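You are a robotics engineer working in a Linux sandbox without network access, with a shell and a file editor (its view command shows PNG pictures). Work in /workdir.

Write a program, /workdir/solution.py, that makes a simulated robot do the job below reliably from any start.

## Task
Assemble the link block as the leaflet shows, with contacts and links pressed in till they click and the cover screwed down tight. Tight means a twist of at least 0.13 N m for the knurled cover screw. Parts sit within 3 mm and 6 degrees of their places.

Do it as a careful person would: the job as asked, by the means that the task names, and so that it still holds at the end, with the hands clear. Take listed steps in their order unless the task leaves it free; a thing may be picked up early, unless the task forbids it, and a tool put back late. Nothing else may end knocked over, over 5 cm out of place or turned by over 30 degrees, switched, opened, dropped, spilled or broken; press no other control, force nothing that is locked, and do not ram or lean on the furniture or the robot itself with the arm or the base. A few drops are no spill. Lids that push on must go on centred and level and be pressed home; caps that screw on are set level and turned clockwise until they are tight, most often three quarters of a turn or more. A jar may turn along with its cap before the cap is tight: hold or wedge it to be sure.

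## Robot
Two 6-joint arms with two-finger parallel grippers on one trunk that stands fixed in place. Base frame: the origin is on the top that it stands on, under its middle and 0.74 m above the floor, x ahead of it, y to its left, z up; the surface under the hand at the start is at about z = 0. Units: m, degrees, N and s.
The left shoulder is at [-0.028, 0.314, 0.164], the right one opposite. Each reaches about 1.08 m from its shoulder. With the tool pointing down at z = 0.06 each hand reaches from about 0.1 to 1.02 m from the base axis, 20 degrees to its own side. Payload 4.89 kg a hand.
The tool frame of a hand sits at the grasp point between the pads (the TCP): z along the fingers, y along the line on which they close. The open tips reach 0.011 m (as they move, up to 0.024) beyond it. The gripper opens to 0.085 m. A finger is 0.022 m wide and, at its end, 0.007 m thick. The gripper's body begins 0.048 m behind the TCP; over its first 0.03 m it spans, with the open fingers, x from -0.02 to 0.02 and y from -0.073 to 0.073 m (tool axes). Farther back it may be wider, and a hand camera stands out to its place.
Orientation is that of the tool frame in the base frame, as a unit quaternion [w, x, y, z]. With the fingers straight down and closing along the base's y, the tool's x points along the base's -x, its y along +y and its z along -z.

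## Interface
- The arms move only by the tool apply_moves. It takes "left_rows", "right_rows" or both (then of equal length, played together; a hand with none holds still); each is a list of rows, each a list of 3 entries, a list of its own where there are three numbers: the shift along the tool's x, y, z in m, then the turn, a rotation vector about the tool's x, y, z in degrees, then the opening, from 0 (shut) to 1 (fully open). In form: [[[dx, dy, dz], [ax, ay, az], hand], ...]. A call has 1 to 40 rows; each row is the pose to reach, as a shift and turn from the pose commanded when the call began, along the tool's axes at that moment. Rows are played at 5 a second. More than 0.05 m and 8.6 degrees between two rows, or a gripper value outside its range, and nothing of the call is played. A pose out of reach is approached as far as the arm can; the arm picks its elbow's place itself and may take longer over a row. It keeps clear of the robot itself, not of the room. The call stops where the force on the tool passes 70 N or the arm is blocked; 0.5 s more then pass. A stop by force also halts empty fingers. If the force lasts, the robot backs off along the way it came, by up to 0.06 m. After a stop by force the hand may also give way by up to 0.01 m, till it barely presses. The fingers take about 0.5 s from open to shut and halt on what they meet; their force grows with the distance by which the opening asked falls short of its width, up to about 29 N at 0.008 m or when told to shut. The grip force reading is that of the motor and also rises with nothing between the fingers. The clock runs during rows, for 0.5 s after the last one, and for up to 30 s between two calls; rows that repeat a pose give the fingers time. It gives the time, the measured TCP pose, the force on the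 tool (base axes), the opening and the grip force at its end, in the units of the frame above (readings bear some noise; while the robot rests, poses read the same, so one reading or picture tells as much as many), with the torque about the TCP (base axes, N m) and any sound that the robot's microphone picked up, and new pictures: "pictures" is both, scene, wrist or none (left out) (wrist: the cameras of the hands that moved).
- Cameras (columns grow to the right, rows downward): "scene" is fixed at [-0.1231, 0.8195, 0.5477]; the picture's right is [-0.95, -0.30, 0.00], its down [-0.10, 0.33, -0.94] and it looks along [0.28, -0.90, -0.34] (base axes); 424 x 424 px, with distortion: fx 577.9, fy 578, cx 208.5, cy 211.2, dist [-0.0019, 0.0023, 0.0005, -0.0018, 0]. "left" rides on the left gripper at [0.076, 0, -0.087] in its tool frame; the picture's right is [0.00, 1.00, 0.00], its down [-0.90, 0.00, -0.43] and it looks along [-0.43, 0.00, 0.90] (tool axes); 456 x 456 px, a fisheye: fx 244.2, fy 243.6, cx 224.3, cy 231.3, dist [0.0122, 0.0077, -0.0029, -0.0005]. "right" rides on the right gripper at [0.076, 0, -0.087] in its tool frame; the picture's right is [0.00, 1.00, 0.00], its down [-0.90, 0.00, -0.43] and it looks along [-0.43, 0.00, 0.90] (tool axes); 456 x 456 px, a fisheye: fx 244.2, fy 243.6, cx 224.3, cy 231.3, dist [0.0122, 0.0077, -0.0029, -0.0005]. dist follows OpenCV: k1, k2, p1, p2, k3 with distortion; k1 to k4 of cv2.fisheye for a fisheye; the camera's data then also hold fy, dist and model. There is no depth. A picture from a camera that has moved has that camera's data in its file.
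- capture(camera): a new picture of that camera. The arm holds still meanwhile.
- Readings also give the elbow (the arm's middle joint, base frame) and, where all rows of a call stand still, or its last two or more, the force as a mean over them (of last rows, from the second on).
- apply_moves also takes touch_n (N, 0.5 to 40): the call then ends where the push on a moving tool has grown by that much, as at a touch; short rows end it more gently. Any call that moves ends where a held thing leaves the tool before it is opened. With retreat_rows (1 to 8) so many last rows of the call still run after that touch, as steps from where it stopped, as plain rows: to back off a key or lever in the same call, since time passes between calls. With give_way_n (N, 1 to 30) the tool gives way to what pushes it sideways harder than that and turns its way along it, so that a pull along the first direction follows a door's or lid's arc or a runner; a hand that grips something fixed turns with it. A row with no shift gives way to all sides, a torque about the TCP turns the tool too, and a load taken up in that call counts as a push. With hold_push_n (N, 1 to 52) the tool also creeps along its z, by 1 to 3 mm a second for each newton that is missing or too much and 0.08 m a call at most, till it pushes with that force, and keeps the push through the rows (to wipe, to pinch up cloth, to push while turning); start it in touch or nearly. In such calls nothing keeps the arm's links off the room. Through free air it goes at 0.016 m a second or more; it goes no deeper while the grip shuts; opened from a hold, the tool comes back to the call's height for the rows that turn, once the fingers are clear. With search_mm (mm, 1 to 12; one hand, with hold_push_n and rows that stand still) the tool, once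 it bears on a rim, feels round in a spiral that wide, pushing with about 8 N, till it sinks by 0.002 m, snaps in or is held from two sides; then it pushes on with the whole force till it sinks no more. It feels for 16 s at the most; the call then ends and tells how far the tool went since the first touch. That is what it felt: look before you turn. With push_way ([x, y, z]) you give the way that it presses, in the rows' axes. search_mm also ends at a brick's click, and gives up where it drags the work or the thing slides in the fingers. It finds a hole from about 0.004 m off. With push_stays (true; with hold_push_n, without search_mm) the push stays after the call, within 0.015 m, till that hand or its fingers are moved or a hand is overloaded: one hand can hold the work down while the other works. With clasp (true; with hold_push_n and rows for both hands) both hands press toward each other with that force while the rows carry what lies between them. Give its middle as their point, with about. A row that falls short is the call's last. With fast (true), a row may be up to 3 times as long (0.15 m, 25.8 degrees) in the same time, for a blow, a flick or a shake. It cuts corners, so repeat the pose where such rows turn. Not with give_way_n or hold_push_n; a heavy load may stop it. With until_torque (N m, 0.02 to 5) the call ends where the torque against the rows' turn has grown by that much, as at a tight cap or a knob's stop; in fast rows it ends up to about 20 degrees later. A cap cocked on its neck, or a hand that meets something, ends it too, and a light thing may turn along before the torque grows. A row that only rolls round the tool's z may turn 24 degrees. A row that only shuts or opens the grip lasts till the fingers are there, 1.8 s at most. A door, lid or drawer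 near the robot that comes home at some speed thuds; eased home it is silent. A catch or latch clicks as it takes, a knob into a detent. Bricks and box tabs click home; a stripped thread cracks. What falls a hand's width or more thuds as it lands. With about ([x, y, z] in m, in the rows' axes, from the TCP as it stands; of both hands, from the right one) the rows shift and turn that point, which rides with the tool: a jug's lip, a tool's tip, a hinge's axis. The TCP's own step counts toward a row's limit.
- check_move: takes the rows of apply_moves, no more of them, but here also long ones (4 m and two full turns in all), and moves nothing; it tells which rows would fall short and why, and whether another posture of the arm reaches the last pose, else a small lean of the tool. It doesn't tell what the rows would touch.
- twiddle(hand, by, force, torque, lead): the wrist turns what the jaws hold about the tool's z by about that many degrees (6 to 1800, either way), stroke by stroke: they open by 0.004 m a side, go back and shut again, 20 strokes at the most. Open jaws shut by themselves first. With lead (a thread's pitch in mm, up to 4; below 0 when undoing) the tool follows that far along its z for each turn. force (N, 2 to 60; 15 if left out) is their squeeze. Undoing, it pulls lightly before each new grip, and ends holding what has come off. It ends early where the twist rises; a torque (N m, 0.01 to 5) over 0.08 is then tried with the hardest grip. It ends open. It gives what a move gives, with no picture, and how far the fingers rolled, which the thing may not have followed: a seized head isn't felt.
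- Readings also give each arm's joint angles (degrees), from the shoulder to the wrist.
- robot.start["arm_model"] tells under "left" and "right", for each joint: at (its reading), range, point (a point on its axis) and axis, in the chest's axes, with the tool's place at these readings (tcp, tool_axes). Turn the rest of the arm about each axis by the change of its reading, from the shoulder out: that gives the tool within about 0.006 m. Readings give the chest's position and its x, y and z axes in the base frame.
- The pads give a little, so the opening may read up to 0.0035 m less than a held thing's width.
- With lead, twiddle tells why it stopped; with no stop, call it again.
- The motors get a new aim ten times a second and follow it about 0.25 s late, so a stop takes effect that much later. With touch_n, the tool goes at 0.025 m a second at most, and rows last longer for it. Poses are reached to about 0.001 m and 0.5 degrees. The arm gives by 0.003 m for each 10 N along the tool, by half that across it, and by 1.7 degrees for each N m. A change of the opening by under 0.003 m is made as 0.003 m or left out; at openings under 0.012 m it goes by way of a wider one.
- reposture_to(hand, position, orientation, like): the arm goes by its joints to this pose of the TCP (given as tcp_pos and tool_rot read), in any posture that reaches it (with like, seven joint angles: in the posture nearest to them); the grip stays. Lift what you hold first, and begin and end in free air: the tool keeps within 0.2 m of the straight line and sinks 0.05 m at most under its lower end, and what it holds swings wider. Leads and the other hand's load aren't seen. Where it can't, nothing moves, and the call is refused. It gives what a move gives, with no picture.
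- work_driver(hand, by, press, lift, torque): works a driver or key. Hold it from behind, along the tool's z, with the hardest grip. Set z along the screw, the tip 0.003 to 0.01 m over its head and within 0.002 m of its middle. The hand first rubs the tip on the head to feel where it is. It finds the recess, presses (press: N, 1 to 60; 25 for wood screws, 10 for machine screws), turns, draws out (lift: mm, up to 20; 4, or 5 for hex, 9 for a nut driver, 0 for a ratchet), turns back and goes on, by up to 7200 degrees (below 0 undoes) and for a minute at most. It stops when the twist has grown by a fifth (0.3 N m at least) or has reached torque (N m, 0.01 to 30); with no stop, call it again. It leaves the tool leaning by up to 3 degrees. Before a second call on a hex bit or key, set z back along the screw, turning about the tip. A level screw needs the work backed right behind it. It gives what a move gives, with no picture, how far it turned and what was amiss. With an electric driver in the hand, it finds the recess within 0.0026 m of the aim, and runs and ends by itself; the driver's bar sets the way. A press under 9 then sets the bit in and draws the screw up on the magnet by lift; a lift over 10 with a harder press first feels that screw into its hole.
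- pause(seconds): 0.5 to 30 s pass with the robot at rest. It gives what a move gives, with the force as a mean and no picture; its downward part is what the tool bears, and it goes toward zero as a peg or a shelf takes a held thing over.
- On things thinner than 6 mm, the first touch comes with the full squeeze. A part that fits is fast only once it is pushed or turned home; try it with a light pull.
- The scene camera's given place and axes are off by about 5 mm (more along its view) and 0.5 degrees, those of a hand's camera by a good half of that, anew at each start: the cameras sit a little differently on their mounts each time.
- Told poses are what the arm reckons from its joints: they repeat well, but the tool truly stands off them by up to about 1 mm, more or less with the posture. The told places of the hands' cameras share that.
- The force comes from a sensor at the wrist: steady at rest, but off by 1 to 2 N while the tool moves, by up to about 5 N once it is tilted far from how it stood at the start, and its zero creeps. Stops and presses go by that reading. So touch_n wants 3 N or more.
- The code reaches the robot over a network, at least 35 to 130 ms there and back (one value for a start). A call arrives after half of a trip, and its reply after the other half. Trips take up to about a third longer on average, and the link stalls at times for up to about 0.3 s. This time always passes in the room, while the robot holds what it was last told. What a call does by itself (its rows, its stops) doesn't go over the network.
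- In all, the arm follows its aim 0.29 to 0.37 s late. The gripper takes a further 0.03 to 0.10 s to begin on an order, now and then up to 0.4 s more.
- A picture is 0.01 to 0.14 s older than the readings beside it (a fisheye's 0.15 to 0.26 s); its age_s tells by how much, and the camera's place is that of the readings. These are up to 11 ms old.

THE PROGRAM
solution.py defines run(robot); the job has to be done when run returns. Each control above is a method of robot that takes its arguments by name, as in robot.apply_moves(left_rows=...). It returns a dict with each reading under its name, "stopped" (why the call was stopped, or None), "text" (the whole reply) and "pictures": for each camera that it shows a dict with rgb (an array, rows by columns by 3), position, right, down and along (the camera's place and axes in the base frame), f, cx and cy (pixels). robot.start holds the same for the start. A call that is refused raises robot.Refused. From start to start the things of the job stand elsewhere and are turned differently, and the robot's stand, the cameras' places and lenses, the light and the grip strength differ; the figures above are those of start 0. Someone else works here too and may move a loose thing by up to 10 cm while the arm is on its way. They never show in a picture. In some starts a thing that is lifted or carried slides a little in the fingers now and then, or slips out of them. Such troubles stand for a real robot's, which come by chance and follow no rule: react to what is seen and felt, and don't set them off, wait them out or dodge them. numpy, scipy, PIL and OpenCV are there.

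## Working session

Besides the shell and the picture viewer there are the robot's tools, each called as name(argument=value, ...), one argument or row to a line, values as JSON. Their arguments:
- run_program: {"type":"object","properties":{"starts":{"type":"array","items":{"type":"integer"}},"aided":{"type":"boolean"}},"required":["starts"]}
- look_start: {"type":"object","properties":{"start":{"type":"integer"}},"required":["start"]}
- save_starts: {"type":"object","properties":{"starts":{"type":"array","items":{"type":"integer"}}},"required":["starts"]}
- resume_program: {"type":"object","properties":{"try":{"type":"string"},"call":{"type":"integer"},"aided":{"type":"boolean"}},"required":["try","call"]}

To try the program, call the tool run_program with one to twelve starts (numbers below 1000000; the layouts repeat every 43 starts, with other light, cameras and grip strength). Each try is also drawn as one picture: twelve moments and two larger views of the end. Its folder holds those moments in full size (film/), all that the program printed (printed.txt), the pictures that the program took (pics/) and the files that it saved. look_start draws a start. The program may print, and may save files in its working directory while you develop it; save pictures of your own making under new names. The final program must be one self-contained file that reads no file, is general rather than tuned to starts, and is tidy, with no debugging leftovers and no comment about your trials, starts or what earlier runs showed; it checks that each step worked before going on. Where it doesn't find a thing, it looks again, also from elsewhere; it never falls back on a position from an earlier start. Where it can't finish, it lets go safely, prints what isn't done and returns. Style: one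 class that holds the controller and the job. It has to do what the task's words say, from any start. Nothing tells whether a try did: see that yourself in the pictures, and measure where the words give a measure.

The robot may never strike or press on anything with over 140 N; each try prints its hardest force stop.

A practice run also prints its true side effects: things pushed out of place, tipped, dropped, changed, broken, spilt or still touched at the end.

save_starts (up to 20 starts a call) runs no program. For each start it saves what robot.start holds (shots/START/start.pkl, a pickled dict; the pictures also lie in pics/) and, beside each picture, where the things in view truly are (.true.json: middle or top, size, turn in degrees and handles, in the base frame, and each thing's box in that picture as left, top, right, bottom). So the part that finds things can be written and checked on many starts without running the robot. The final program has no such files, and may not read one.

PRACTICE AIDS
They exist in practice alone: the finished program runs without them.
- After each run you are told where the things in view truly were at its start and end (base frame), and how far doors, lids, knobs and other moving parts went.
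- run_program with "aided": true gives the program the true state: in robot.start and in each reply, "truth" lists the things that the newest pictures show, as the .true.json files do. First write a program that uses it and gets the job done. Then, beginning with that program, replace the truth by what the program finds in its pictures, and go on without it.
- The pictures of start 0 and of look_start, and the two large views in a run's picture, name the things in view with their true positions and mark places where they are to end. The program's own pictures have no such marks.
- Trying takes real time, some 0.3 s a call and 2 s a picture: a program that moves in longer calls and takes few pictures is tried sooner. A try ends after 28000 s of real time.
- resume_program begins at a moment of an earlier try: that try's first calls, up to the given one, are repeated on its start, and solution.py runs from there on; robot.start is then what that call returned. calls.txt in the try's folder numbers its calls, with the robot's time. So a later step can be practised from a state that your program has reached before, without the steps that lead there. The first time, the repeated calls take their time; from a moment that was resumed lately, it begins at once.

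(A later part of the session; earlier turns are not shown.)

run_program(
  starts=[49,50,51,52,53,54,55,56,57,58,59,60],
  aided=true,
)

```text
start 49: the program ran to its end; ended at 961 s after 359 calls; force stops 0; side effects: none; picture: runs/042_start49/film.png
truly, at the start (base frame, m): blue contact base middle [0.366, -0.248, 0.036], turned -90.0 degrees; white phase barrier middle [0.312, -0.379, 0.027], turned -90.0 degrees; white phase barrier middle [0.312, -0.421, 0.027], turned -90.0 degrees; amber clear cover middle [0.215, -0.222, 0.032], turned -90.0 degrees; heavy fork contact middle [0.183, 0.001, 0.024], turned -52.0 degrees; heavy fork contact middle [0.185, -0.065, 0.024], turned -110.0 degrees; heavy fork contact middle [0.243, 0.002, 0.024], turned -79.0 degrees; heavy fork contact middle [0.245, -0.064, 0.024], turned -61.0 degrees; heavy fork contact middle [0.303, 0.003, 0.024], turned -67.0 degrees; heavy fork contact middle [0.305, -0.063, 0.024], turned -47.0 degrees; red blade link middle [0.21, -0.425, 0.023], turned -90.0 degrees; yellow blade link middle [0.21, -0.471, 0.023], turned -90.0 degrees; blue blade link middle [0.21, -0.379, 0.023], turned -90.0 degrees; knurled cover screw middle [0.286, -0.469, 0.018], turned 40.0 degrees; knurled cover screw middle [0.34, -0.469, 0.018], turned 61.0 degrees; link block leaflet middle [0.532, -0.238, 0.133], turned -90.0 degrees
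truly, at the end (base frame, m): blue contact base middle [0.366, -0.247, 0.036], turned -90.0 degrees; white phase barrier middle [0.366, -0.227, 0.046], turned -90.0 degrees; white phase barrier middle [0.366, -0.269, 0.046], turned -90.0 degrees; amber clear cover middle [0.366, -0.247, 0.079], turned -90.0 degrees; heavy fork contact middle [0.344, -0.287, 0.031], turned -90.0 degrees; heavy fork contact middle [0.344, -0.247, 0.031], turned -90.0 degrees; heavy fork contact middle [0.344, -0.207, 0.031], turned -90.0 degrees; red blade link middle [0.366, -0.207, 0.05], turned -89.0 degrees; yellow blade link middle [0.366, -0.247, 0.05], turned -90.0 degrees; blue blade link middle [0.366, -0.287, 0.05], turned -89.0 degrees; knurled cover screw middle [0.366, -0.177, 0.074], turned 2.0 degrees; knurled cover screw middle [0.366, -0.317, 0.074], turned 46.0 degrees; link block leaflet middle [0.532, -0.238, 0.133], turned -90.0 degrees; green kit board middle [0.215, -0.222, 0.011], turned -90.0 degrees; green kit board middle [0.243, -0.031, 0.008], turned -89.0 degrees; green kit board middle [0.276, -0.425, 0.008], turned -90.0 degrees
The link block is assembled.

start 50: the program ran to its end; ended at 864 s after 310 calls; force stops 0; side effects: none; picture: runs/042_start50/film.png
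truly, at the start (base frame, m): blue contact base middle [0.361, -0.238, 0.036], turned -100.0 degrees; white phase barrier middle [0.341, -0.383, 0.027], turned -93.0 degrees; white phase barrier middle [0.339, -0.425, 0.027], turned -93.0 degrees; amber clear cover middle [0.247, -0.223, 0.032], turned -92.0 degrees; heavy fork contact middle [0.261, -0.021, 0.024], turned -32.0 degrees; heavy fork contact middle [0.284, -0.083, 0.024], turned -90.0 degrees; heavy fork contact middle [0.317, 0.0, 0.024], turned -59.0 degrees; heavy fork contact middle [0.34, -0.061, 0.024], turned -41.0 degrees; heavy fork contact middle [0.373, 0.022, 0.024], turned -48.0 degrees; heavy fork contact middle [0.396, -0.04, 0.024], turned -28.0 degrees; red blade link middle [0.237, -0.424, 0.023], turned -93.0 degrees; yellow blade link middle [0.234, -0.47, 0.023], turned -93.0 degrees; blue blade link middle [0.239, -0.378, 0.023], turned -93.0 degrees; knurled cover screw middle [0.31, -0.472, 0.018], turned 37.0 degrees; knurled cover screw middle [0.364, -0.474, 0.018], turned 58.0 degrees; green kit board middle [0.291, -0.426, 0.008], turned -93.0 degrees
truly, at the end (base frame, m): blue contact base middle [0.36, -0.238, 0.036], turned -100.0 degrees; white phase barrier middle [0.363, -0.218, 0.046], turned -100.0 degrees; white phase barrier middle [0.356, -0.257, 0.046], turned -100.0 degrees; amber clear cover middle [0.359, -0.238, 0.079], turned -100.0 degrees; heavy fork contact middle [0.331, -0.273, 0.031], turned -100.0 degrees; heavy fork contact middle [0.338, -0.234, 0.031], turned -100.0 degrees; heavy fork contact middle [0.345, -0.195, 0.031], turned -100.0 degrees; red blade link middle [0.366, -0.198, 0.05], turned -100.0 degrees; yellow blade link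 middle [0.36, -0.238, 0.05], turned -100.0 degrees; blue blade link middle [0.353, -0.277, 0.05], turned -100.0 degrees; knurled cover screw middle [0.372, -0.169, 0.074], turned 7.0 degrees; knurled cover screw middle [0.348, -0.307, 0.074], turned 33.0 degrees; green kit board middle [0.247, -0.223, 0.011], turned -92.0 degrees; green kit board middle [0.328, -0.032, 0.008], turned -69.0 degrees; link block leaflet middle [0.598, -0.288, 0.133], turned -85.0 degrees; green kit board middle [0.29, -0.427, 0.008], turned -93.0 degrees
The link block is assembled.

start 51: the program ran to its end; ended at 1035 s after 402 calls; force stops 0; side effects: none; picture: runs/042_start51/film.png
truly, at the start (base frame, m): blue contact base middle [0.378, -0.236, 0.036], turned -79.0 degrees; white phase barrier middle [0.314, -0.379, 0.027], turned -94.0 degrees; white phase barrier middle [0.311, -0.421, 0.027], turned -94.0 degrees; amber clear cover middle [0.221, -0.239, 0.032], turned -78.0 degrees; heavy fork contact middle [0.177, 0.01, 0.024], turned -70.0 degrees; heavy fork contact middle [0.157, -0.053, 0.024], turned -129.0 degrees; heavy fork contact middle [0.234, -0.008, 0.024], turned -97.0 degrees; heavy fork contact middle [0.214, -0.071, 0.024], turned -80.0 degrees; heavy fork contact middle [0.291, -0.026, 0.024], turned -86.0 degrees; heavy fork contact middle [0.271, -0.089, 0.024], turned -66.0 degrees; red blade link middle [0.209, -0.417, 0.023], turned -94.0 degrees; yellow blade link middle [0.205, -0.463, 0.023], turned -94.0 degrees; blue blade link middle [0.212, -0.371, 0.023], turned -94.0 degrees; knurled cover screw middle [0.281, -0.467, 0.018], turned 35.0 degrees; knurled cover screw middle [0.335, -0.471, 0.018], turned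 56.0 degrees; green kit board middle [0.263, -0.421, 0.008], turned -94.0 degrees
truly, at the end (base frame, m): blue contact base middle [0.378, -0.235, 0.036], turned -79.0 degrees; white phase barrier middle [0.374, -0.215, 0.046], turned -79.0 degrees; white phase barrier middle [0.382, -0.254, 0.046], turned -79.0 degrees; amber clear cover middle [0.378, -0.235, 0.079], turned -79.0 degrees; heavy fork contact middle [0.363, -0.278, 0.031], turned 101.0 degrees; heavy fork contact middle [0.356, -0.239, 0.031], turned -79.0 degrees; heavy fork contact middle [0.349, -0.199, 0.031], turned -79.0 degrees; red blade link middle [0.37, -0.195, 0.05], turned -79.0 degrees; yellow blade link middle [0.378, -0.235, 0.05], turned -80.0 degrees; blue blade link middle [0.385, -0.274, 0.05], turned -79.0 degrees; knurled cover screw middle [0.365, -0.166, 0.074], turned 37.0 degrees; knurled cover screw middle [0.391, -0.303, 0.074], turned 35.0 degrees; green kit board middle [0.221, -0.239, 0.011], turned -78.0 degrees; link block leaflet middle [0.586, -0.128, 0.133], turned -93.0 degrees; green kit board middle [0.225, -0.037, 0.008], turned -106.0 degrees; green kit board middle [0.278, -0.421, 0.008], turned -95.0 degrees
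A contact needs another go: it slipped out of the fingers.
The link block is assembled.

start 52: the program ran to its end; ended at 1038 s after 394 calls; force stops 0; side effects: none; picture: runs/042_start52/film.png
truly, at the start (base frame, m): blue contact base middle [0.325, -0.237, 0.036], turned -84.0 degrees; white phase barrier middle [0.357, -0.375, 0.027], turned -78.0 degrees; white phase barrier middle [0.366, -0.416, 0.027], turned -78.0 degrees; amber clear cover middle [0.201, -0.207, 0.032], turned -89.0 degrees; heavy fork contact middle [0.254, -0.007, 0.024], turned -50.0 degrees; heavy fork contact middle [0.257, -0.073, 0.024], turned -109.0 degrees; heavy fork contact middle [0.314, -0.004, 0.024], turned -77.0 degrees; heavy fork contact middle [0.317, -0.07, 0.024], turned -60.0 degrees; heavy fork contact middle [0.374, -0.002, 0.024], turned -66.0 degrees; heavy fork contact middle [0.377, -0.067, 0.024], turned -46.0 degrees; red blade link middle [0.267, -0.441, 0.023], turned -78.0 degrees; yellow blade link middle [0.277, -0.486, 0.023], turned -78.0 degrees; blue blade link middle [0.258, -0.396, 0.023], turned -78.0 degrees; knurled cover screw middle [0.351, -0.469, 0.018], turned 52.0 degrees; knurled cover screw middle [0.403, -0.457, 0.018], turned 72.0 degrees; green kit board middle [0.32, -0.43, 0.008], turned -78.0 degrees
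truly, at the end (base frame, m): blue contact base middle [0.323, -0.238, 0.036], turned -84.0 degrees; white phase barrier middle [0.321, -0.218, 0.046], turned -84.0 degrees; white phase barrier middle [0.325, -0.258, 0.046], turned -84.0 degrees; amber clear cover middle [0.323, -0.238, 0.078], turned -84.0 degrees; heavy fork contact middle [0.306, -0.28, 0.031], turned -84.0 degrees; heavy fork contact middle [0.301, -0.24, 0.031], turned -84.0 degrees; heavy fork contact middle [0.297, -0.201, 0.031], turned -84.0 degrees; red blade link middle [0.319, -0.198, 0.05], turned -84.0 degrees; yellow blade link middle [0.323, -0.238, 0.05], turned 96.0 degrees; blue blade link middle [0.327, -0.278, 0.05], turned -84.0 degrees; knurled cover screw middle [0.316, -0.168, 0.074], turned 27.0 degrees; knurled cover screw middle [0.331, -0.308, 0.074], turned 46.0 degrees; link block leaflet middle [0.574, -0.26, 0.133], turned -89.0 degrees; green kit board middle [0.201, -0.207, 0.011], turned -89.0 degrees; green kit board middle [0.313, -0.037, 0.008], turned -88.0 degrees; green kit board middle [0.316, -0.431, 0.008], turned -78.0 degrees
A link needs another go: it slipped out of the fingers.
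The link block is assembled.

start 53: the program ran to its end; ended at 906 s after 332 calls; force stops 0; side effects: none; picture: runs/042_start53/film.png
truly, at the start (base frame, m): blue contact base middle [0.377, -0.238, 0.036], turned -71.0 degrees; white phase barrier middle [0.354, -0.381, 0.027], turned -81.0 degrees; white phase barrier middle [0.361, -0.422, 0.027], turned -81.0 degrees; amber clear cover middle [0.234, -0.25, 0.032], turned -88.0 degrees; heavy fork contact middle [0.256, 0.008, 0.024], turned -53.0 degrees; heavy fork contact middle [0.256, -0.058, 0.024], turned -111.0 degrees; heavy fork contact middle [0.316, 0.008, 0.024], turned -80.0 degrees; heavy fork contact middle [0.316, -0.058, 0.024], turned -62.0 degrees; heavy fork contact middle [0.376, 0.008, 0.024], turned -68.0 degrees; heavy fork contact middle [0.376, -0.058, 0.024], turned -49.0 degrees; red blade link middle [0.261, -0.443, 0.023], turned -81.0 degrees; yellow blade link middle [0.269, -0.488, 0.023], turned -81.0 degrees; blue blade link middle [0.254, -0.397, 0.023], turned -81.0 degrees; knurled cover screw middle [0.343, -0.474, 0.018], turned 49.0 degrees; knurled cover screw middle [0.397, -0.465, 0.018], turned 70.0 degrees; link block leaflet middle [0.561, -0.216, 0.133], turned -89.0 degrees
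truly, at the end (base frame, m): blue contact base middle [0.375, -0.237, 0.036], turned -71.0 degrees; white phase barrier middle [0.368, -0.218, 0.046], turned -71.0 degrees; white phase barrier middle [0.382, -0.256, 0.046], turned -71.0 degrees; amber clear cover middle [0.375, -0.237, 0.078], turned -71.0 degrees; heavy fork contact middle [0.367, -0.282, 0.031], turned -71.0 degrees; heavy fork contact middle [0.354, -0.244, 0.031], turned -71.0 degrees; heavy fork contact middle [0.341, -0.206, 0.031], turned -71.0 degrees; red blade link middle [0.362, -0.199, 0.05], turned -71.0 degrees; yellow blade link middle [0.375, -0.237, 0.05], turned -71.0 degrees; blue blade link middle [0.388, -0.275, 0.05], turned -71.0 degrees; knurled cover screw middle [0.352, -0.171, 0.074], turned 38.0 degrees; knurled cover screw middle [0.398, -0.303, 0.074], turned 61.0 degrees; link block leaflet middle [0.561, -0.216, 0.133], turned -89.0 degrees; green kit board middle [0.234, -0.25, 0.011], turned -88.0 degrees; green kit board middle [0.316, -0.025, 0.008], turned -90.0 degrees; green kit board middle [0.314, -0.434, 0.008], turned -81.0 degrees
The link block is assembled.

start 54: the program ran to its end; ended at 1018 s after 349 calls; force stops 0; side effects: none; picture: runs/042_start54/film.png
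truly, at the start (base frame, m): blue contact base middle [0.329, -0.243, 0.036], turned -102.0 degrees; white phase barrier middle [0.323, -0.383, 0.027], turned -91.0 degrees; white phase barrier middle [0.322, -0.425, 0.027], turned -91.0 degrees; amber clear cover middle [0.193, -0.233, 0.032], turned -107.0 degrees; heavy fork contact middle [0.26, -0.01, 0.024], turned -40.0 degrees; heavy fork contact middle [0.275, -0.075, 0.024], turned -98.0 degrees; heavy fork contact middle [0.318, 0.003, 0.024], turned -67.0 degrees; heavy fork contact middle [0.333, -0.061, 0.024], turned -49.0 degrees; heavy fork contact middle [0.377, 0.016, 0.024], turned -56.0 degrees; heavy fork contact middle [0.392, -0.048, 0.024], turned -36.0 degrees; red blade link middle [0.22, -0.426, 0.023], turned -91.0 degrees; yellow blade link middle [0.219, -0.472, 0.023], turned -91.0 degrees; blue blade link middle [0.221, -0.38, 0.023], turned -91.0 degrees; knurled cover screw middle [0.295, -0.472, 0.018], turned 38.0 degrees; knurled cover screw middle [0.349, -0.473, 0.018], turned 59.0 degrees; link block leaflet middle [0.599, -0.207, 0.133], turned -96.0 degrees
truly, at the end (base frame, m): blue contact base middle [0.327, -0.242, 0.036], turned -103.0 degrees; white phase barrier middle [0.332, -0.223, 0.046], turned -103.0 degrees; white phase barrier middle [0.322, -0.262, 0.046], turned -103.0 degrees; amber clear cover middle [0.327, -0.242, 0.079], turned -103.0 degrees; heavy fork contact middle [0.297, -0.276, 0.031], turned -103.0 degrees; heavy fork contact middle [0.306, -0.237, 0.031], turned -103.0 degrees; heavy fork contact middle [0.315, -0.198, 0.031], turned -103.0 degrees; heavy fork contact middle [0.358, -0.208, 0.031], turned -103.0 degrees; red blade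 link middle [0.336, -0.203, 0.05], turned -103.0 degrees; yellow blade link middle [0.327, -0.242, 0.05], turned -103.0 degrees; blue blade link middle [0.318, -0.281, 0.05], turned -103.0 degrees; knurled cover screw middle [0.343, -0.174, 0.074], turned 8.0 degrees; knurled cover screw middle [0.311, -0.31, 0.074], turned -19.0 degrees; link block leaflet middle [0.599, -0.207, 0.133], turned -96.0 degrees; green kit board middle [0.193, -0.233, 0.011], turned -107.0 degrees; green kit board middle [0.325, -0.029, 0.008], turned -77.0 degrees
A contact needs another go: it slipped out of the fingers.
The link block is assembled.

start 55: the program ran to its end; ended at 865 s after 308 calls; force stops 0; side effects: none; picture: runs/042_start55/film.png
truly, at the start (base frame, m): blue contact base middle [0.387, -0.245, 0.036], turned -85.0 degrees; white phase barrier middle [0.377, -0.395, 0.027], turned -94.0 degrees; white phase barrier middle [0.375, -0.437, 0.027], turned -94.0 degrees; amber clear cover middle [0.22, -0.239, 0.032], turned -91.0 degrees; heavy fork contact middle [0.129, -0.016, 0.024], turned -60.0 degrees; heavy fork contact middle [0.122, -0.081, 0.024], turned -118.0 degrees; heavy fork contact middle [0.189, -0.023, 0.024], turned -86.0 degrees; heavy fork contact middle [0.181, -0.088, 0.024], turned -69.0 degrees; heavy fork contact middle [0.249, -0.03, 0.024], turned -75.0 degrees; heavy fork contact middle [0.241, -0.095, 0.024], turned -55.0 degrees; red blade link middle [0.273, -0.435, 0.023], turned -94.0 degrees; yellow blade link middle [0.27, -0.481, 0.023], turned -94.0 degrees; blue blade link middle [0.275, -0.389, 0.023], turned -94.0 degrees; knurled cover screw middle [0.346, -0.483, 0.018], turned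 36.0 degrees; knurled cover screw middle [0.399, -0.487, 0.018], turned 57.0 degrees; link block leaflet middle [0.597, -0.189, 0.133], turned -85.0 degrees
truly, at the end (base frame, m): blue contact base middle [0.386, -0.246, 0.036], turned -86.0 degrees; white phase barrier middle [0.385, -0.226, 0.046], turned -86.0 degrees; white phase barrier middle [0.388, -0.266, 0.046], turned -86.0 degrees; amber clear cover middle [0.386, -0.246, 0.079], turned -86.0 degrees; heavy fork contact middle [0.367, -0.288, 0.031], turned -86.0 degrees; heavy fork contact middle [0.364, -0.248, 0.031], turned -85.0 degrees; heavy fork contact middle [0.361, -0.208, 0.031], turned -86.0 degrees; red blade link middle [0.383, -0.206, 0.05], turned -86.0 degrees; yellow blade link middle [0.386, -0.246, 0.05], turned -86.0 degrees; blue blade link middle [0.389, -0.286, 0.05], turned -86.0 degrees; knurled cover screw middle [0.381, -0.176, 0.074], turned 26.0 degrees; knurled cover screw middle [0.391, -0.316, 0.074], turned 47.0 degrees; link block leaflet middle [0.597, -0.189, 0.133], turned -85.0 degrees; green kit board middle [0.22, -0.239, 0.011], turned -91.0 degrees; green kit board middle [0.186, -0.055, 0.008], turned -97.0 degrees; green kit board middle [0.327, -0.438, 0.008], turned -94.0 degrees
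The link block is assembled.

start 56: the program ran to its end; ended at 912 s after 332 calls; force stops 0; side effects: none; picture: runs/042_start56/film.png
truly, at the start (base frame, m): blue contact base middle [0.33, -0.244, 0.036], turned -95.0 degrees; white phase barrier middle [0.387, -0.393, 0.027], turned -98.0 degrees; white phase barrier middle [0.381, -0.435, 0.027], turned -98.0 degrees; amber clear cover middle [0.179, -0.212, 0.032], turned -93.0 degrees; heavy fork contact middle [0.274, -0.006, 0.024], turned -61.0 degrees; heavy fork contact middle [0.264, -0.071, 0.024], turned -120.0 degrees; heavy fork contact middle [0.334, -0.015, 0.024], turned -88.0 degrees; heavy fork contact middle [0.324, -0.08, 0.024], turned -71.0 degrees; heavy fork contact middle [0.393, -0.023, 0.024], turned -77.0 degrees; heavy fork contact middle [0.383, -0.089, 0.024], turned -57.0 degrees; red blade link middle [0.279, -0.425, 0.023], turned -98.0 degrees; yellow blade link middle [0.273, -0.47, 0.023], turned -98.0 degrees; blue blade link middle [0.286, -0.379, 0.023], turned -98.0 degrees; knurled cover screw middle [0.349, -0.479, 0.018], turned 32.0 degrees; knurled cover screw middle [0.402, -0.486, 0.018], turned 53.0 degrees; link block leaflet middle [0.58, -0.228, 0.133], turned -94.0 degrees
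truly, at the end (base frame, m): blue contact base middle [0.328, -0.244, 0.036], turned -94.0 degrees; white phase barrier middle [0.33, -0.224, 0.046], turned -94.0 degrees; white phase barrier middle [0.327, -0.264, 0.046], turned -94.0 degrees; amber clear cover middle [0.328, -0.244, 0.078], turned -94.0 degrees; heavy fork contact middle [0.303, -0.282, 0.031], turned -94.0 degrees; heavy fork contact middle [0.306, -0.242, 0.031], turned -94.0 degrees; heavy fork contact middle [0.309, -0.202, 0.031], turned -94.0 degrees; heavy fork contact middle [0.353, -0.206, 0.031], turned -94.0 degrees; red blade link middle [0.331, -0.204, 0.05], turned -94.0 degrees; yellow blade link middle [0.328, -0.244, 0.05], turned -94.0 degrees; blue blade link middle [0.325, -0.284, 0.05], turned -94.0 degrees; knurled cover screw middle [0.333, -0.174, 0.074], turned 20.0 degrees; knurled cover screw middle [0.323, -0.314, 0.074], turned 35.0 degrees; link block leaflet middle [0.58, -0.228, 0.133], turned -94.0 degrees; green kit board middle [0.328, -0.047, 0.008], turned -98.0 degrees; green kit board middle [0.179, -0.212, 0.011], turned -93.0 degrees
The link block is assembled.

start 57: the program ran to its end; ended at 883 s after 336 calls; force stops 0; side effects: none; picture: runs/042_start57/film.png
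truly, at the start (base frame, m): blue contact base middle [0.386, -0.247, 0.036], turned -96.0 degrees; white phase barrier middle [0.31, -0.399, 0.027], turned -97.0 degrees; white phase barrier middle [0.305, -0.44, 0.027], turned -97.0 degrees; amber clear cover middle [0.207, -0.203, 0.032], turned -85.0 degrees; heavy fork contact middle [0.224, -0.001, 0.024], turned -53.0 degrees; heavy fork contact middle [0.224, -0.067, 0.024], turned -111.0 degrees; heavy fork contact middle [0.284, 0.0, 0.024], turned -80.0 degrees; heavy fork contact middle [0.284, -0.066, 0.024], turned -62.0 degrees; heavy fork contact middle [0.344, 0.0, 0.024], turned -68.0 degrees; heavy fork contact middle [0.344, -0.066, 0.024], turned -48.0 degrees; red blade link middle [0.203, -0.432, 0.023], turned -97.0 degrees; yellow blade link middle [0.198, -0.478, 0.023], turned -97.0 degrees; blue blade link middle [0.209, -0.387, 0.023], turned -97.0 degrees; knurled cover screw middle [0.274, -0.485, 0.018], turned 33.0 degrees; knurled cover screw middle [0.327, -0.491, 0.018], turned 54.0 degrees; link block leaflet middle [0.594, -0.176, 0.133], turned -86.0 degrees
truly, at the end (base frame, m): blue contact base middle [0.382, -0.244, 0.036], turned -94.0 degrees; white phase barrier middle [0.384, -0.224, 0.046], turned -94.0 degrees; white phase barrier middle [0.381, -0.264, 0.046], turned -94.0 degrees; amber clear cover middle [0.382, -0.245, 0.079], turned -94.0 degrees; heavy fork contact middle [0.357, -0.283, 0.031], turned -94.0 degrees; heavy fork contact middle [0.36, -0.243, 0.031], turned -94.0 degrees; heavy fork contact middle [0.363, -0.203, 0.031], turned -95.0 degrees; red blade link middle [0.385, -0.204, 0.05], turned -94.0 degrees; yellow blade link middle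 [0.382, -0.244, 0.05], turned -94.0 degrees; blue blade link middle [0.379, -0.284, 0.05], turned -94.0 degrees; knurled cover screw middle [0.387, -0.175, 0.074], turned -42.0 degrees; knurled cover screw middle [0.377, -0.314, 0.074], turned 39.0 degrees; link block leaflet middle [0.594, -0.176, 0.133], turned -86.0 degrees; green kit board middle [0.207, -0.203, 0.011], turned -85.0 degrees; green kit board middle [0.284, -0.034, 0.008], turned -90.0 degrees; green kit board middle [0.277, -0.44, 0.008], turned -97.0 degrees
The link block is assembled.

start 58: the program ran to its end; ended at 962 s after 357 calls; force stops 0; side effects: none; picture: runs/042_start58/film.png
truly, at the start (base frame, m): blue contact base middle [0.321, -0.251, 0.036], turned -85.0 degrees; white phase barrier middle [0.365, -0.393, 0.027], turned -85.0 degrees; white phase barrier middle [0.368, -0.435, 0.027], turned -85.0 degrees; amber clear cover middle [0.209, -0.242, 0.032], turned -92.0 degrees; heavy fork contact middle [0.268, 0.038, 0.024], turned -49.0 degrees; heavy fork contact middle [0.273, -0.028, 0.024], turned -107.0 degrees; heavy fork contact middle [0.328, 0.042, 0.024], turned -76.0 degrees; heavy fork contact middle [0.333, -0.024, 0.024], turned -58.0 degrees; heavy fork contact middle [0.388, 0.046, 0.024], turned -64.0 degrees; heavy fork contact middle [0.393, -0.02, 0.024], turned -44.0 degrees; red blade link middle [0.267, -0.447, 0.023], turned -85.0 degrees; yellow blade link middle [0.271, -0.493, 0.023], turned -85.0 degrees; blue blade link middle [0.263, -0.401, 0.023], turned -85.0 degrees; knurled cover screw middle [0.346, -0.485, 0.018], turned 44.0 degrees; knurled cover screw middle [0.4, -0.481, 0.018], turned 65.0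 degrees; link block leaflet middle [0.604, -0.209, 0.133], turned -87.0 degrees
truly, at the end (base frame, m): blue contact base middle [0.321, -0.25, 0.036], turned -85.0 degrees; white phase barrier middle [0.319, -0.23, 0.046], turned -85.0 degrees; white phase barrier middle [0.323, -0.27, 0.046], turned -85.0 degrees; amber clear cover middle [0.321, -0.25, 0.079], turned -85.0 degrees; heavy fork contact middle [0.302, -0.292, 0.031], turned -85.0 degrees; heavy fork contact middle [0.299, -0.252, 0.031], turned -85.0 degrees; heavy fork contact middle [0.295, -0.212, 0.031], turned -84.0 degrees; red blade link middle [0.317, -0.21, 0.05], turned -85.0 degrees; yellow blade link middle [0.321, -0.25, 0.05], turned -85.0 degrees; blue blade link middle [0.324, -0.29, 0.05], turned -85.0 degrees; knurled cover screw middle [0.315, -0.18, 0.074], turned 26.0 degrees; knurled cover screw middle [0.327, -0.32, 0.074], turned 47.0 degrees; link block leaflet middle [0.604, -0.209, 0.133], turned -87.0 degrees; green kit board middle [0.209, -0.242, 0.011], turned -92.0 degrees; green kit board middle [0.332, 0.012, 0.008], turned -84.0 degrees; green kit board middle [0.321, -0.443, 0.008], turned -85.0 degrees
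A contact needs another go: it slipped out of the fingers.
The link block is assembled.

start 59: the program ran to its end; ended at 884 s after 327 calls; force stops 0; side effects: none; picture: runs/042_start59/film.png
truly, at the start (base frame, m): blue contact base middle [0.369, -0.235, 0.036], turned -70.0 degrees; white phase barrier middle [0.343, -0.387, 0.027], turned -95.0 degrees; white phase barrier middle [0.339, -0.429, 0.027], turned -95.0 degrees; amber clear cover middle [0.224, -0.245, 0.032], turned -90.0 degrees; heavy fork contact middle [0.159, -0.02, 0.024], turned -36.0 degrees; heavy fork contact middle [0.178, -0.083, 0.024], turned -94.0 degrees; heavy fork contact middle [0.216, -0.002, 0.024], turned -62.0 degrees; heavy fork contact middle [0.235, -0.065, 0.024], turned -45.0 degrees; heavy fork contact middle [0.273, 0.016, 0.024], turned -51.0 degrees; heavy fork contact middle [0.293, -0.047, 0.024], turned -31.0 degrees; red blade link middle [0.237, -0.424, 0.023], turned -95.0 degrees; yellow blade link middle [0.233, -0.47, 0.023], turned -95.0 degrees; blue blade link middle [0.241, -0.378, 0.023], turned -95.0 degrees; knurled cover screw middle [0.309, -0.475, 0.018], turned 35.0 degrees; knurled cover screw middle [0.363, -0.479, 0.018], turned 55.0 degrees; link block leaflet middle [0.581, -0.226, 0.133], turned -87.0 degrees
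truly, at the end (base frame, m): blue contact base middle [0.368, -0.231, 0.036], turned -69.0 degrees; white phase barrier middle [0.361, -0.212, 0.046], turned -69.0 degrees; white phase barrier middle [0.375, -0.25, 0.046], turned -69.0 degrees; amber clear cover middle [0.367, -0.231, 0.079], turned -69.0 degrees; heavy fork contact middle [0.361, -0.276, 0.031], turned -69.0 degrees; heavy fork contact middle [0.347, -0.239, 0.031], turned -69.0 degrees; heavy fork contact middle [0.333, -0.202, 0.031], turned -69.0 degrees; red blade link middle [0.354, -0.194, 0.05], turned -69.0 degrees; yellow blade link middle [0.368, -0.231, 0.05], turned -69.0 degrees; blue blade link middle [0.382, -0.268, 0.05], turned -69.0 degrees; knurled cover screw middle [0.343, -0.166, 0.074], turned 43.0 degrees; knurled cover screw middle [0.393, -0.297, 0.074], turned 61.0 degrees; link block leaflet middle [0.581, -0.226, 0.133], turned -87.0 degrees; green kit board middle [0.224, -0.245, 0.011], turned -90.0 degrees; green kit board middle [0.227, -0.032, 0.008], turned -73.0 degrees; green kit board middle [0.293, -0.429, 0.008], turned -95.0 degrees
The link block is assembled.

start 60: the program ran to its end; ended at 930 s after 329 calls; force stops 0; side effects: none; picture: runs/042_start60/film.png
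truly, at the start (base frame, m): blue contact base middle [0.354, -0.224, 0.036], turned -123.0 degrees; white phase barrier middle [0.317, -0.38, 0.027], turned -83.0 degrees; white phase barrier middle [0.322, -0.422, 0.027], turned -83.0 degrees; amber clear cover middle [0.204, -0.21, 0.032], turned -94.0 degrees; heavy fork contact middle [0.144, 0.007, 0.024], turned -59.0 degrees; heavy fork contact middle [0.138, -0.059, 0.024], turned -117.0 degrees; heavy fork contact middle [0.204, 0.001, 0.024], turned -86.0 degrees; heavy fork contact middle [0.197, -0.065, 0.024], turned -68.0 degrees; heavy fork contact middle [0.264, -0.006, 0.024], turned -74.0 degrees; heavy fork contact middle [0.257, -0.071, 0.024], turned -54.0 degrees; red blade link middle [0.221, -0.439, 0.023], turned -83.0 degrees; yellow blade link middle [0.227, -0.484, 0.023], turned -83.0 degrees; blue blade link middle [0.216, -0.393, 0.023], turned -83.0 degrees; knurled cover screw middle [0.302, -0.473, 0.018], turned 47.0 degrees; knurled cover screw middle [0.356, -0.466, 0.018], turned 68.0 degrees; link block leaflet middle [0.558, -0.172, 0.133], turned -89.0 degrees
truly, at the end (base frame, m): blue contact base middle [0.352, -0.225, 0.036], turned -123.0 degrees; white phase barrier middle [0.364, -0.209, 0.046], turned -123.0 degrees; white phase barrier middle [0.341, -0.242, 0.046], turned -123.0 degrees; amber clear cover middle [0.352, -0.225, 0.079], turned -123.0 degrees; heavy fork contact middle [0.312, -0.247, 0.031], turned -123.0 degrees; heavy fork contact middle [0.334, -0.213, 0.031], turned -124.0 degrees; heavy fork contact middle [0.356, -0.18, 0.031], turned -124.0 degrees; red blade link middle [0.374, -0.192, 0.05], turned -124.0 degrees; yellow blade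 link middle [0.352, -0.225, 0.05], turned -123.0 degrees; blue blade link middle [0.33, -0.259, 0.05], turned -124.0 degrees; knurled cover screw middle [0.391, -0.167, 0.074], turned -7.0 degrees; knurled cover screw middle [0.314, -0.284, 0.074], turned -46.0 degrees; link block leaflet middle [0.558, -0.172, 0.133], turned -89.0 degrees; green kit board middle [0.204, -0.21, 0.011], turned -94.0 degrees; green kit board middle [0.206, -0.03, 0.008], turned -96.0 degrees; green kit board middle [0.284, -0.431, 0.008], turned -83.0 degrees
The link block is assembled.
```

```bash
cd /workdir && ls dev runs | tail -60 && python3 dev/sum.py '042_*' | head -80
```

```text
028_start16
028_start17
028_start19
028_start20
028_start21
028_start22
029_start20
030_start10
030_start13
030_start14
030_start2
031_start10
031_start13
031_start14
031_start15
031_start16
031_start17
031_start18
031_start2
032_start14
033_start14
034_start16
034_start19
034_start24
034_start25
034_start26
034_start27
035_start26
036_start16
037_start27
038_start26
039_start28
039_start29
039_start30
039_start31
039_start32
039_start33
039_start34
039_start35
040_start28
041_start36
041_start37
041_start38
041_start39
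041_start44
041_start46
041_start47
041_start48
042_start49
042_start50
042_start51
042_start52
042_start53
042_start54
042_start55
042_start56
042_start57
042_start58
042_start59
042_start60
== 042_start49 | The link block is assembled.
  parts 14 odd ['barrier@[  0. -22.] z46 t6 y0 #346', 'screw@[  1. -70.] z80 t0 y0 #346']
  press [0.9, 1.2, 0.8, 1.0, 0.5, 0.6, 1.4, 1.2, 1.3, 1.0, 1.0, 0.7, 1.0]
  barr ['[-2.3, None]', '[0.1, None]', '[0.1, 1.5]', '[-0.1, -1.7]', '[-0.1, -1.5]', '[-0.1, 3.7]', '[-0.1, 3.1]']
  search 3 pop 0 short [] minshare 0.3669 locate []
== 042_start50 | The link block is assembled.
  parts 14 odd ['screw@[  0. -70.] z80 t0 y0 #297']
  press [0.9, 0.6, 0.5, 0.7, 0.6, 0.4, 1.3, 1.0, 1.0, 0.6, 0.6, 0.5, 0.5]
  barr ['[-0.1, None]', '[0.1, 0.3]']
  search 5 pop 0 short [] minshare 0.4045 locate []
== 042_start51 | A contact: slip. | The link block is assembled.
  parts 14 odd ['screw@[ -0. -70.] z80 t0 y0 #389']
  press [0.4, 0.8, 0.4, 0.7, 0.5, 0.5, 1.5, 1.4, 0.8, 0.6, 0.5, 0.7, 0.7]
  barr ['[0.1, None]', '[0.1, 3.1]', '[-0.3, -1.3]', '[0.3, -0.3]']
  search 5 pop 0 short [] minshare 0.261 locate ['1.4509', '1.4611', '0.8349']
== 042_start52 | A link: slip. | The link block is assembled.
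  parts 14 odd ['screw@[  1. -69.] z80 t0 y0 #381']
  press [0.2, 0.3, 0.3, 0.5, 0.5, 0.7, 1.5, 1.3, 1.1, 0.9, 1.1, 0.5, 0.5]
  barr ['[-0.1, None]', '[-0.1, 0.1]']
  search 7 pop 0 short [] minshare 0.4101 locate ['0.9291', '1.2231', '0.7286']
== 042_start53 | The link block is assembled.
  parts 14 odd ['screw@[ -1. -70.] z80 t0 y0 #319']
  press [0.5, 0.2, -0.0, 0.3, 0.2, 0.3, 1.3, 1.0, 1.2, 0.2, -0.0, 0.3, 0.2]
  barr ['[-2.5, None]', '[0.1, None]', '[0.1, -2.3]', '[0.3, 1.7]', '[0.7, -0.1]']
  search 5 pop 0 short [] minshare 0.3103 locate []
== 042_start54 | A contact: slip. | The link block is assembled.
  parts 14 odd ['screw@[  1. -71.] z80 t0 y0 #336']
  press [-0.4, -0.3, -1.0, -0.3, -0.2, -0.5, 0.1, 0.6, 0.6, 0.0, -0.4, -0.1, -0.3]
  barr ['[-1.1, None]', '[0.1, None]', '[0.5, 2.5]', '[0.5, -0.3]']
  search 3 pop 0 short [] minshare 0.3588 locate ['0.7308']
== 042_start55 | The link block is assembled.
  parts 14 odd ['screw@[ -0. -69.] z80 t0 y0 #295']
  press [-0.3, -0.4, -0.1, -0.2, -0.2, -0.1, -0.1, 0.3, 0.2, -0.2, -0.2, -0.1, -0.1]
  barr ['[-0.7, None]', '[-0.3, -0.1]']
  search 3 pop 0 short [] minshare 0.3399 locate []
== 042_start56 | The link block is assembled.
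  parts 14 odd ['screw@[ -0. -70.] z80 t0 y0 #319']
  press [0.7, 0.9, 0.6, 0.9, 0.5, 0.5, 1.6, 1.4, 1.5, 0.7, 1.0, 0.6, 0.7]
  barr ['[3.5, None]', '[3.5, None]', '[-1.5, None]', '[-0.3, None]', '[-0.3, 0.3]']
  search 3 pop 0 short [] minshare 0.3463 locate []
== 042_start57 | The link block is assembled.
  parts 14 odd ['screw@[ -1. -70.] z80 t0 y0 #323']
  press [0.2, 0.3, 0.2, 0.3, 0.1, 0.2, 0.4, 1.0, 0.9, 0.6, 0.5, 0.1, 0.1]
  barr ['[2.3, None]', '[-2.7, None]', '[0.1, None]', '[0.1, 0.3]']
  search 3 pop 0 short ['#145'] minshare 0.3489 locate []
== 042_start58 | A contact: slip. | The link block is assembled.
  parts 14 odd ['screw@[ -0. -69.] z80 t0 y0 #344']
  press [0.7, 0.2, 0.3, 0.8, 0.6, 0.6, 1.2, 1.7, 1.0, 0.7, 0.7, 0.4, 0.6]
  barr ['[-0.1, None]', '[0.1, 0.1]']
  search 4 pop 0 short [] minshare 0.4459 locate ['1.0167', '0.8172']
== 042_start59 | The link block is assembled.
  parts 14 odd ['screw@[  0. -70.] z80 t0 y0 #314']
  press [0.2, -0.2, 0.2, 0.5, 0.2, 0.4, 0.9, 0.9, 0.8, 0.4, 0.3, 0.3, 0.1]
  barr ['[-3.5, None]', '[0.5, None]', '[0.5, -3.9]', '[0.3, -0.1]']
  search 8 pop 0 short [] minshare 0.3621 locate []
== 042_start60 | The link block is assembled.
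  parts 14 odd ['screw@[ -1. -71.] z80 t0 y0 #316']
  press [0.5, 0.2, 0.6, 0.4, 0.4, 0.2, 0.8, 0.6, 0.6, 0.7, 0.7, 0.3, 0.3]
  barr ['[0.7, None]', '[0.5, 0.1]']
  search 7 pop 0 short [] minshare 0.3789 locate []
```

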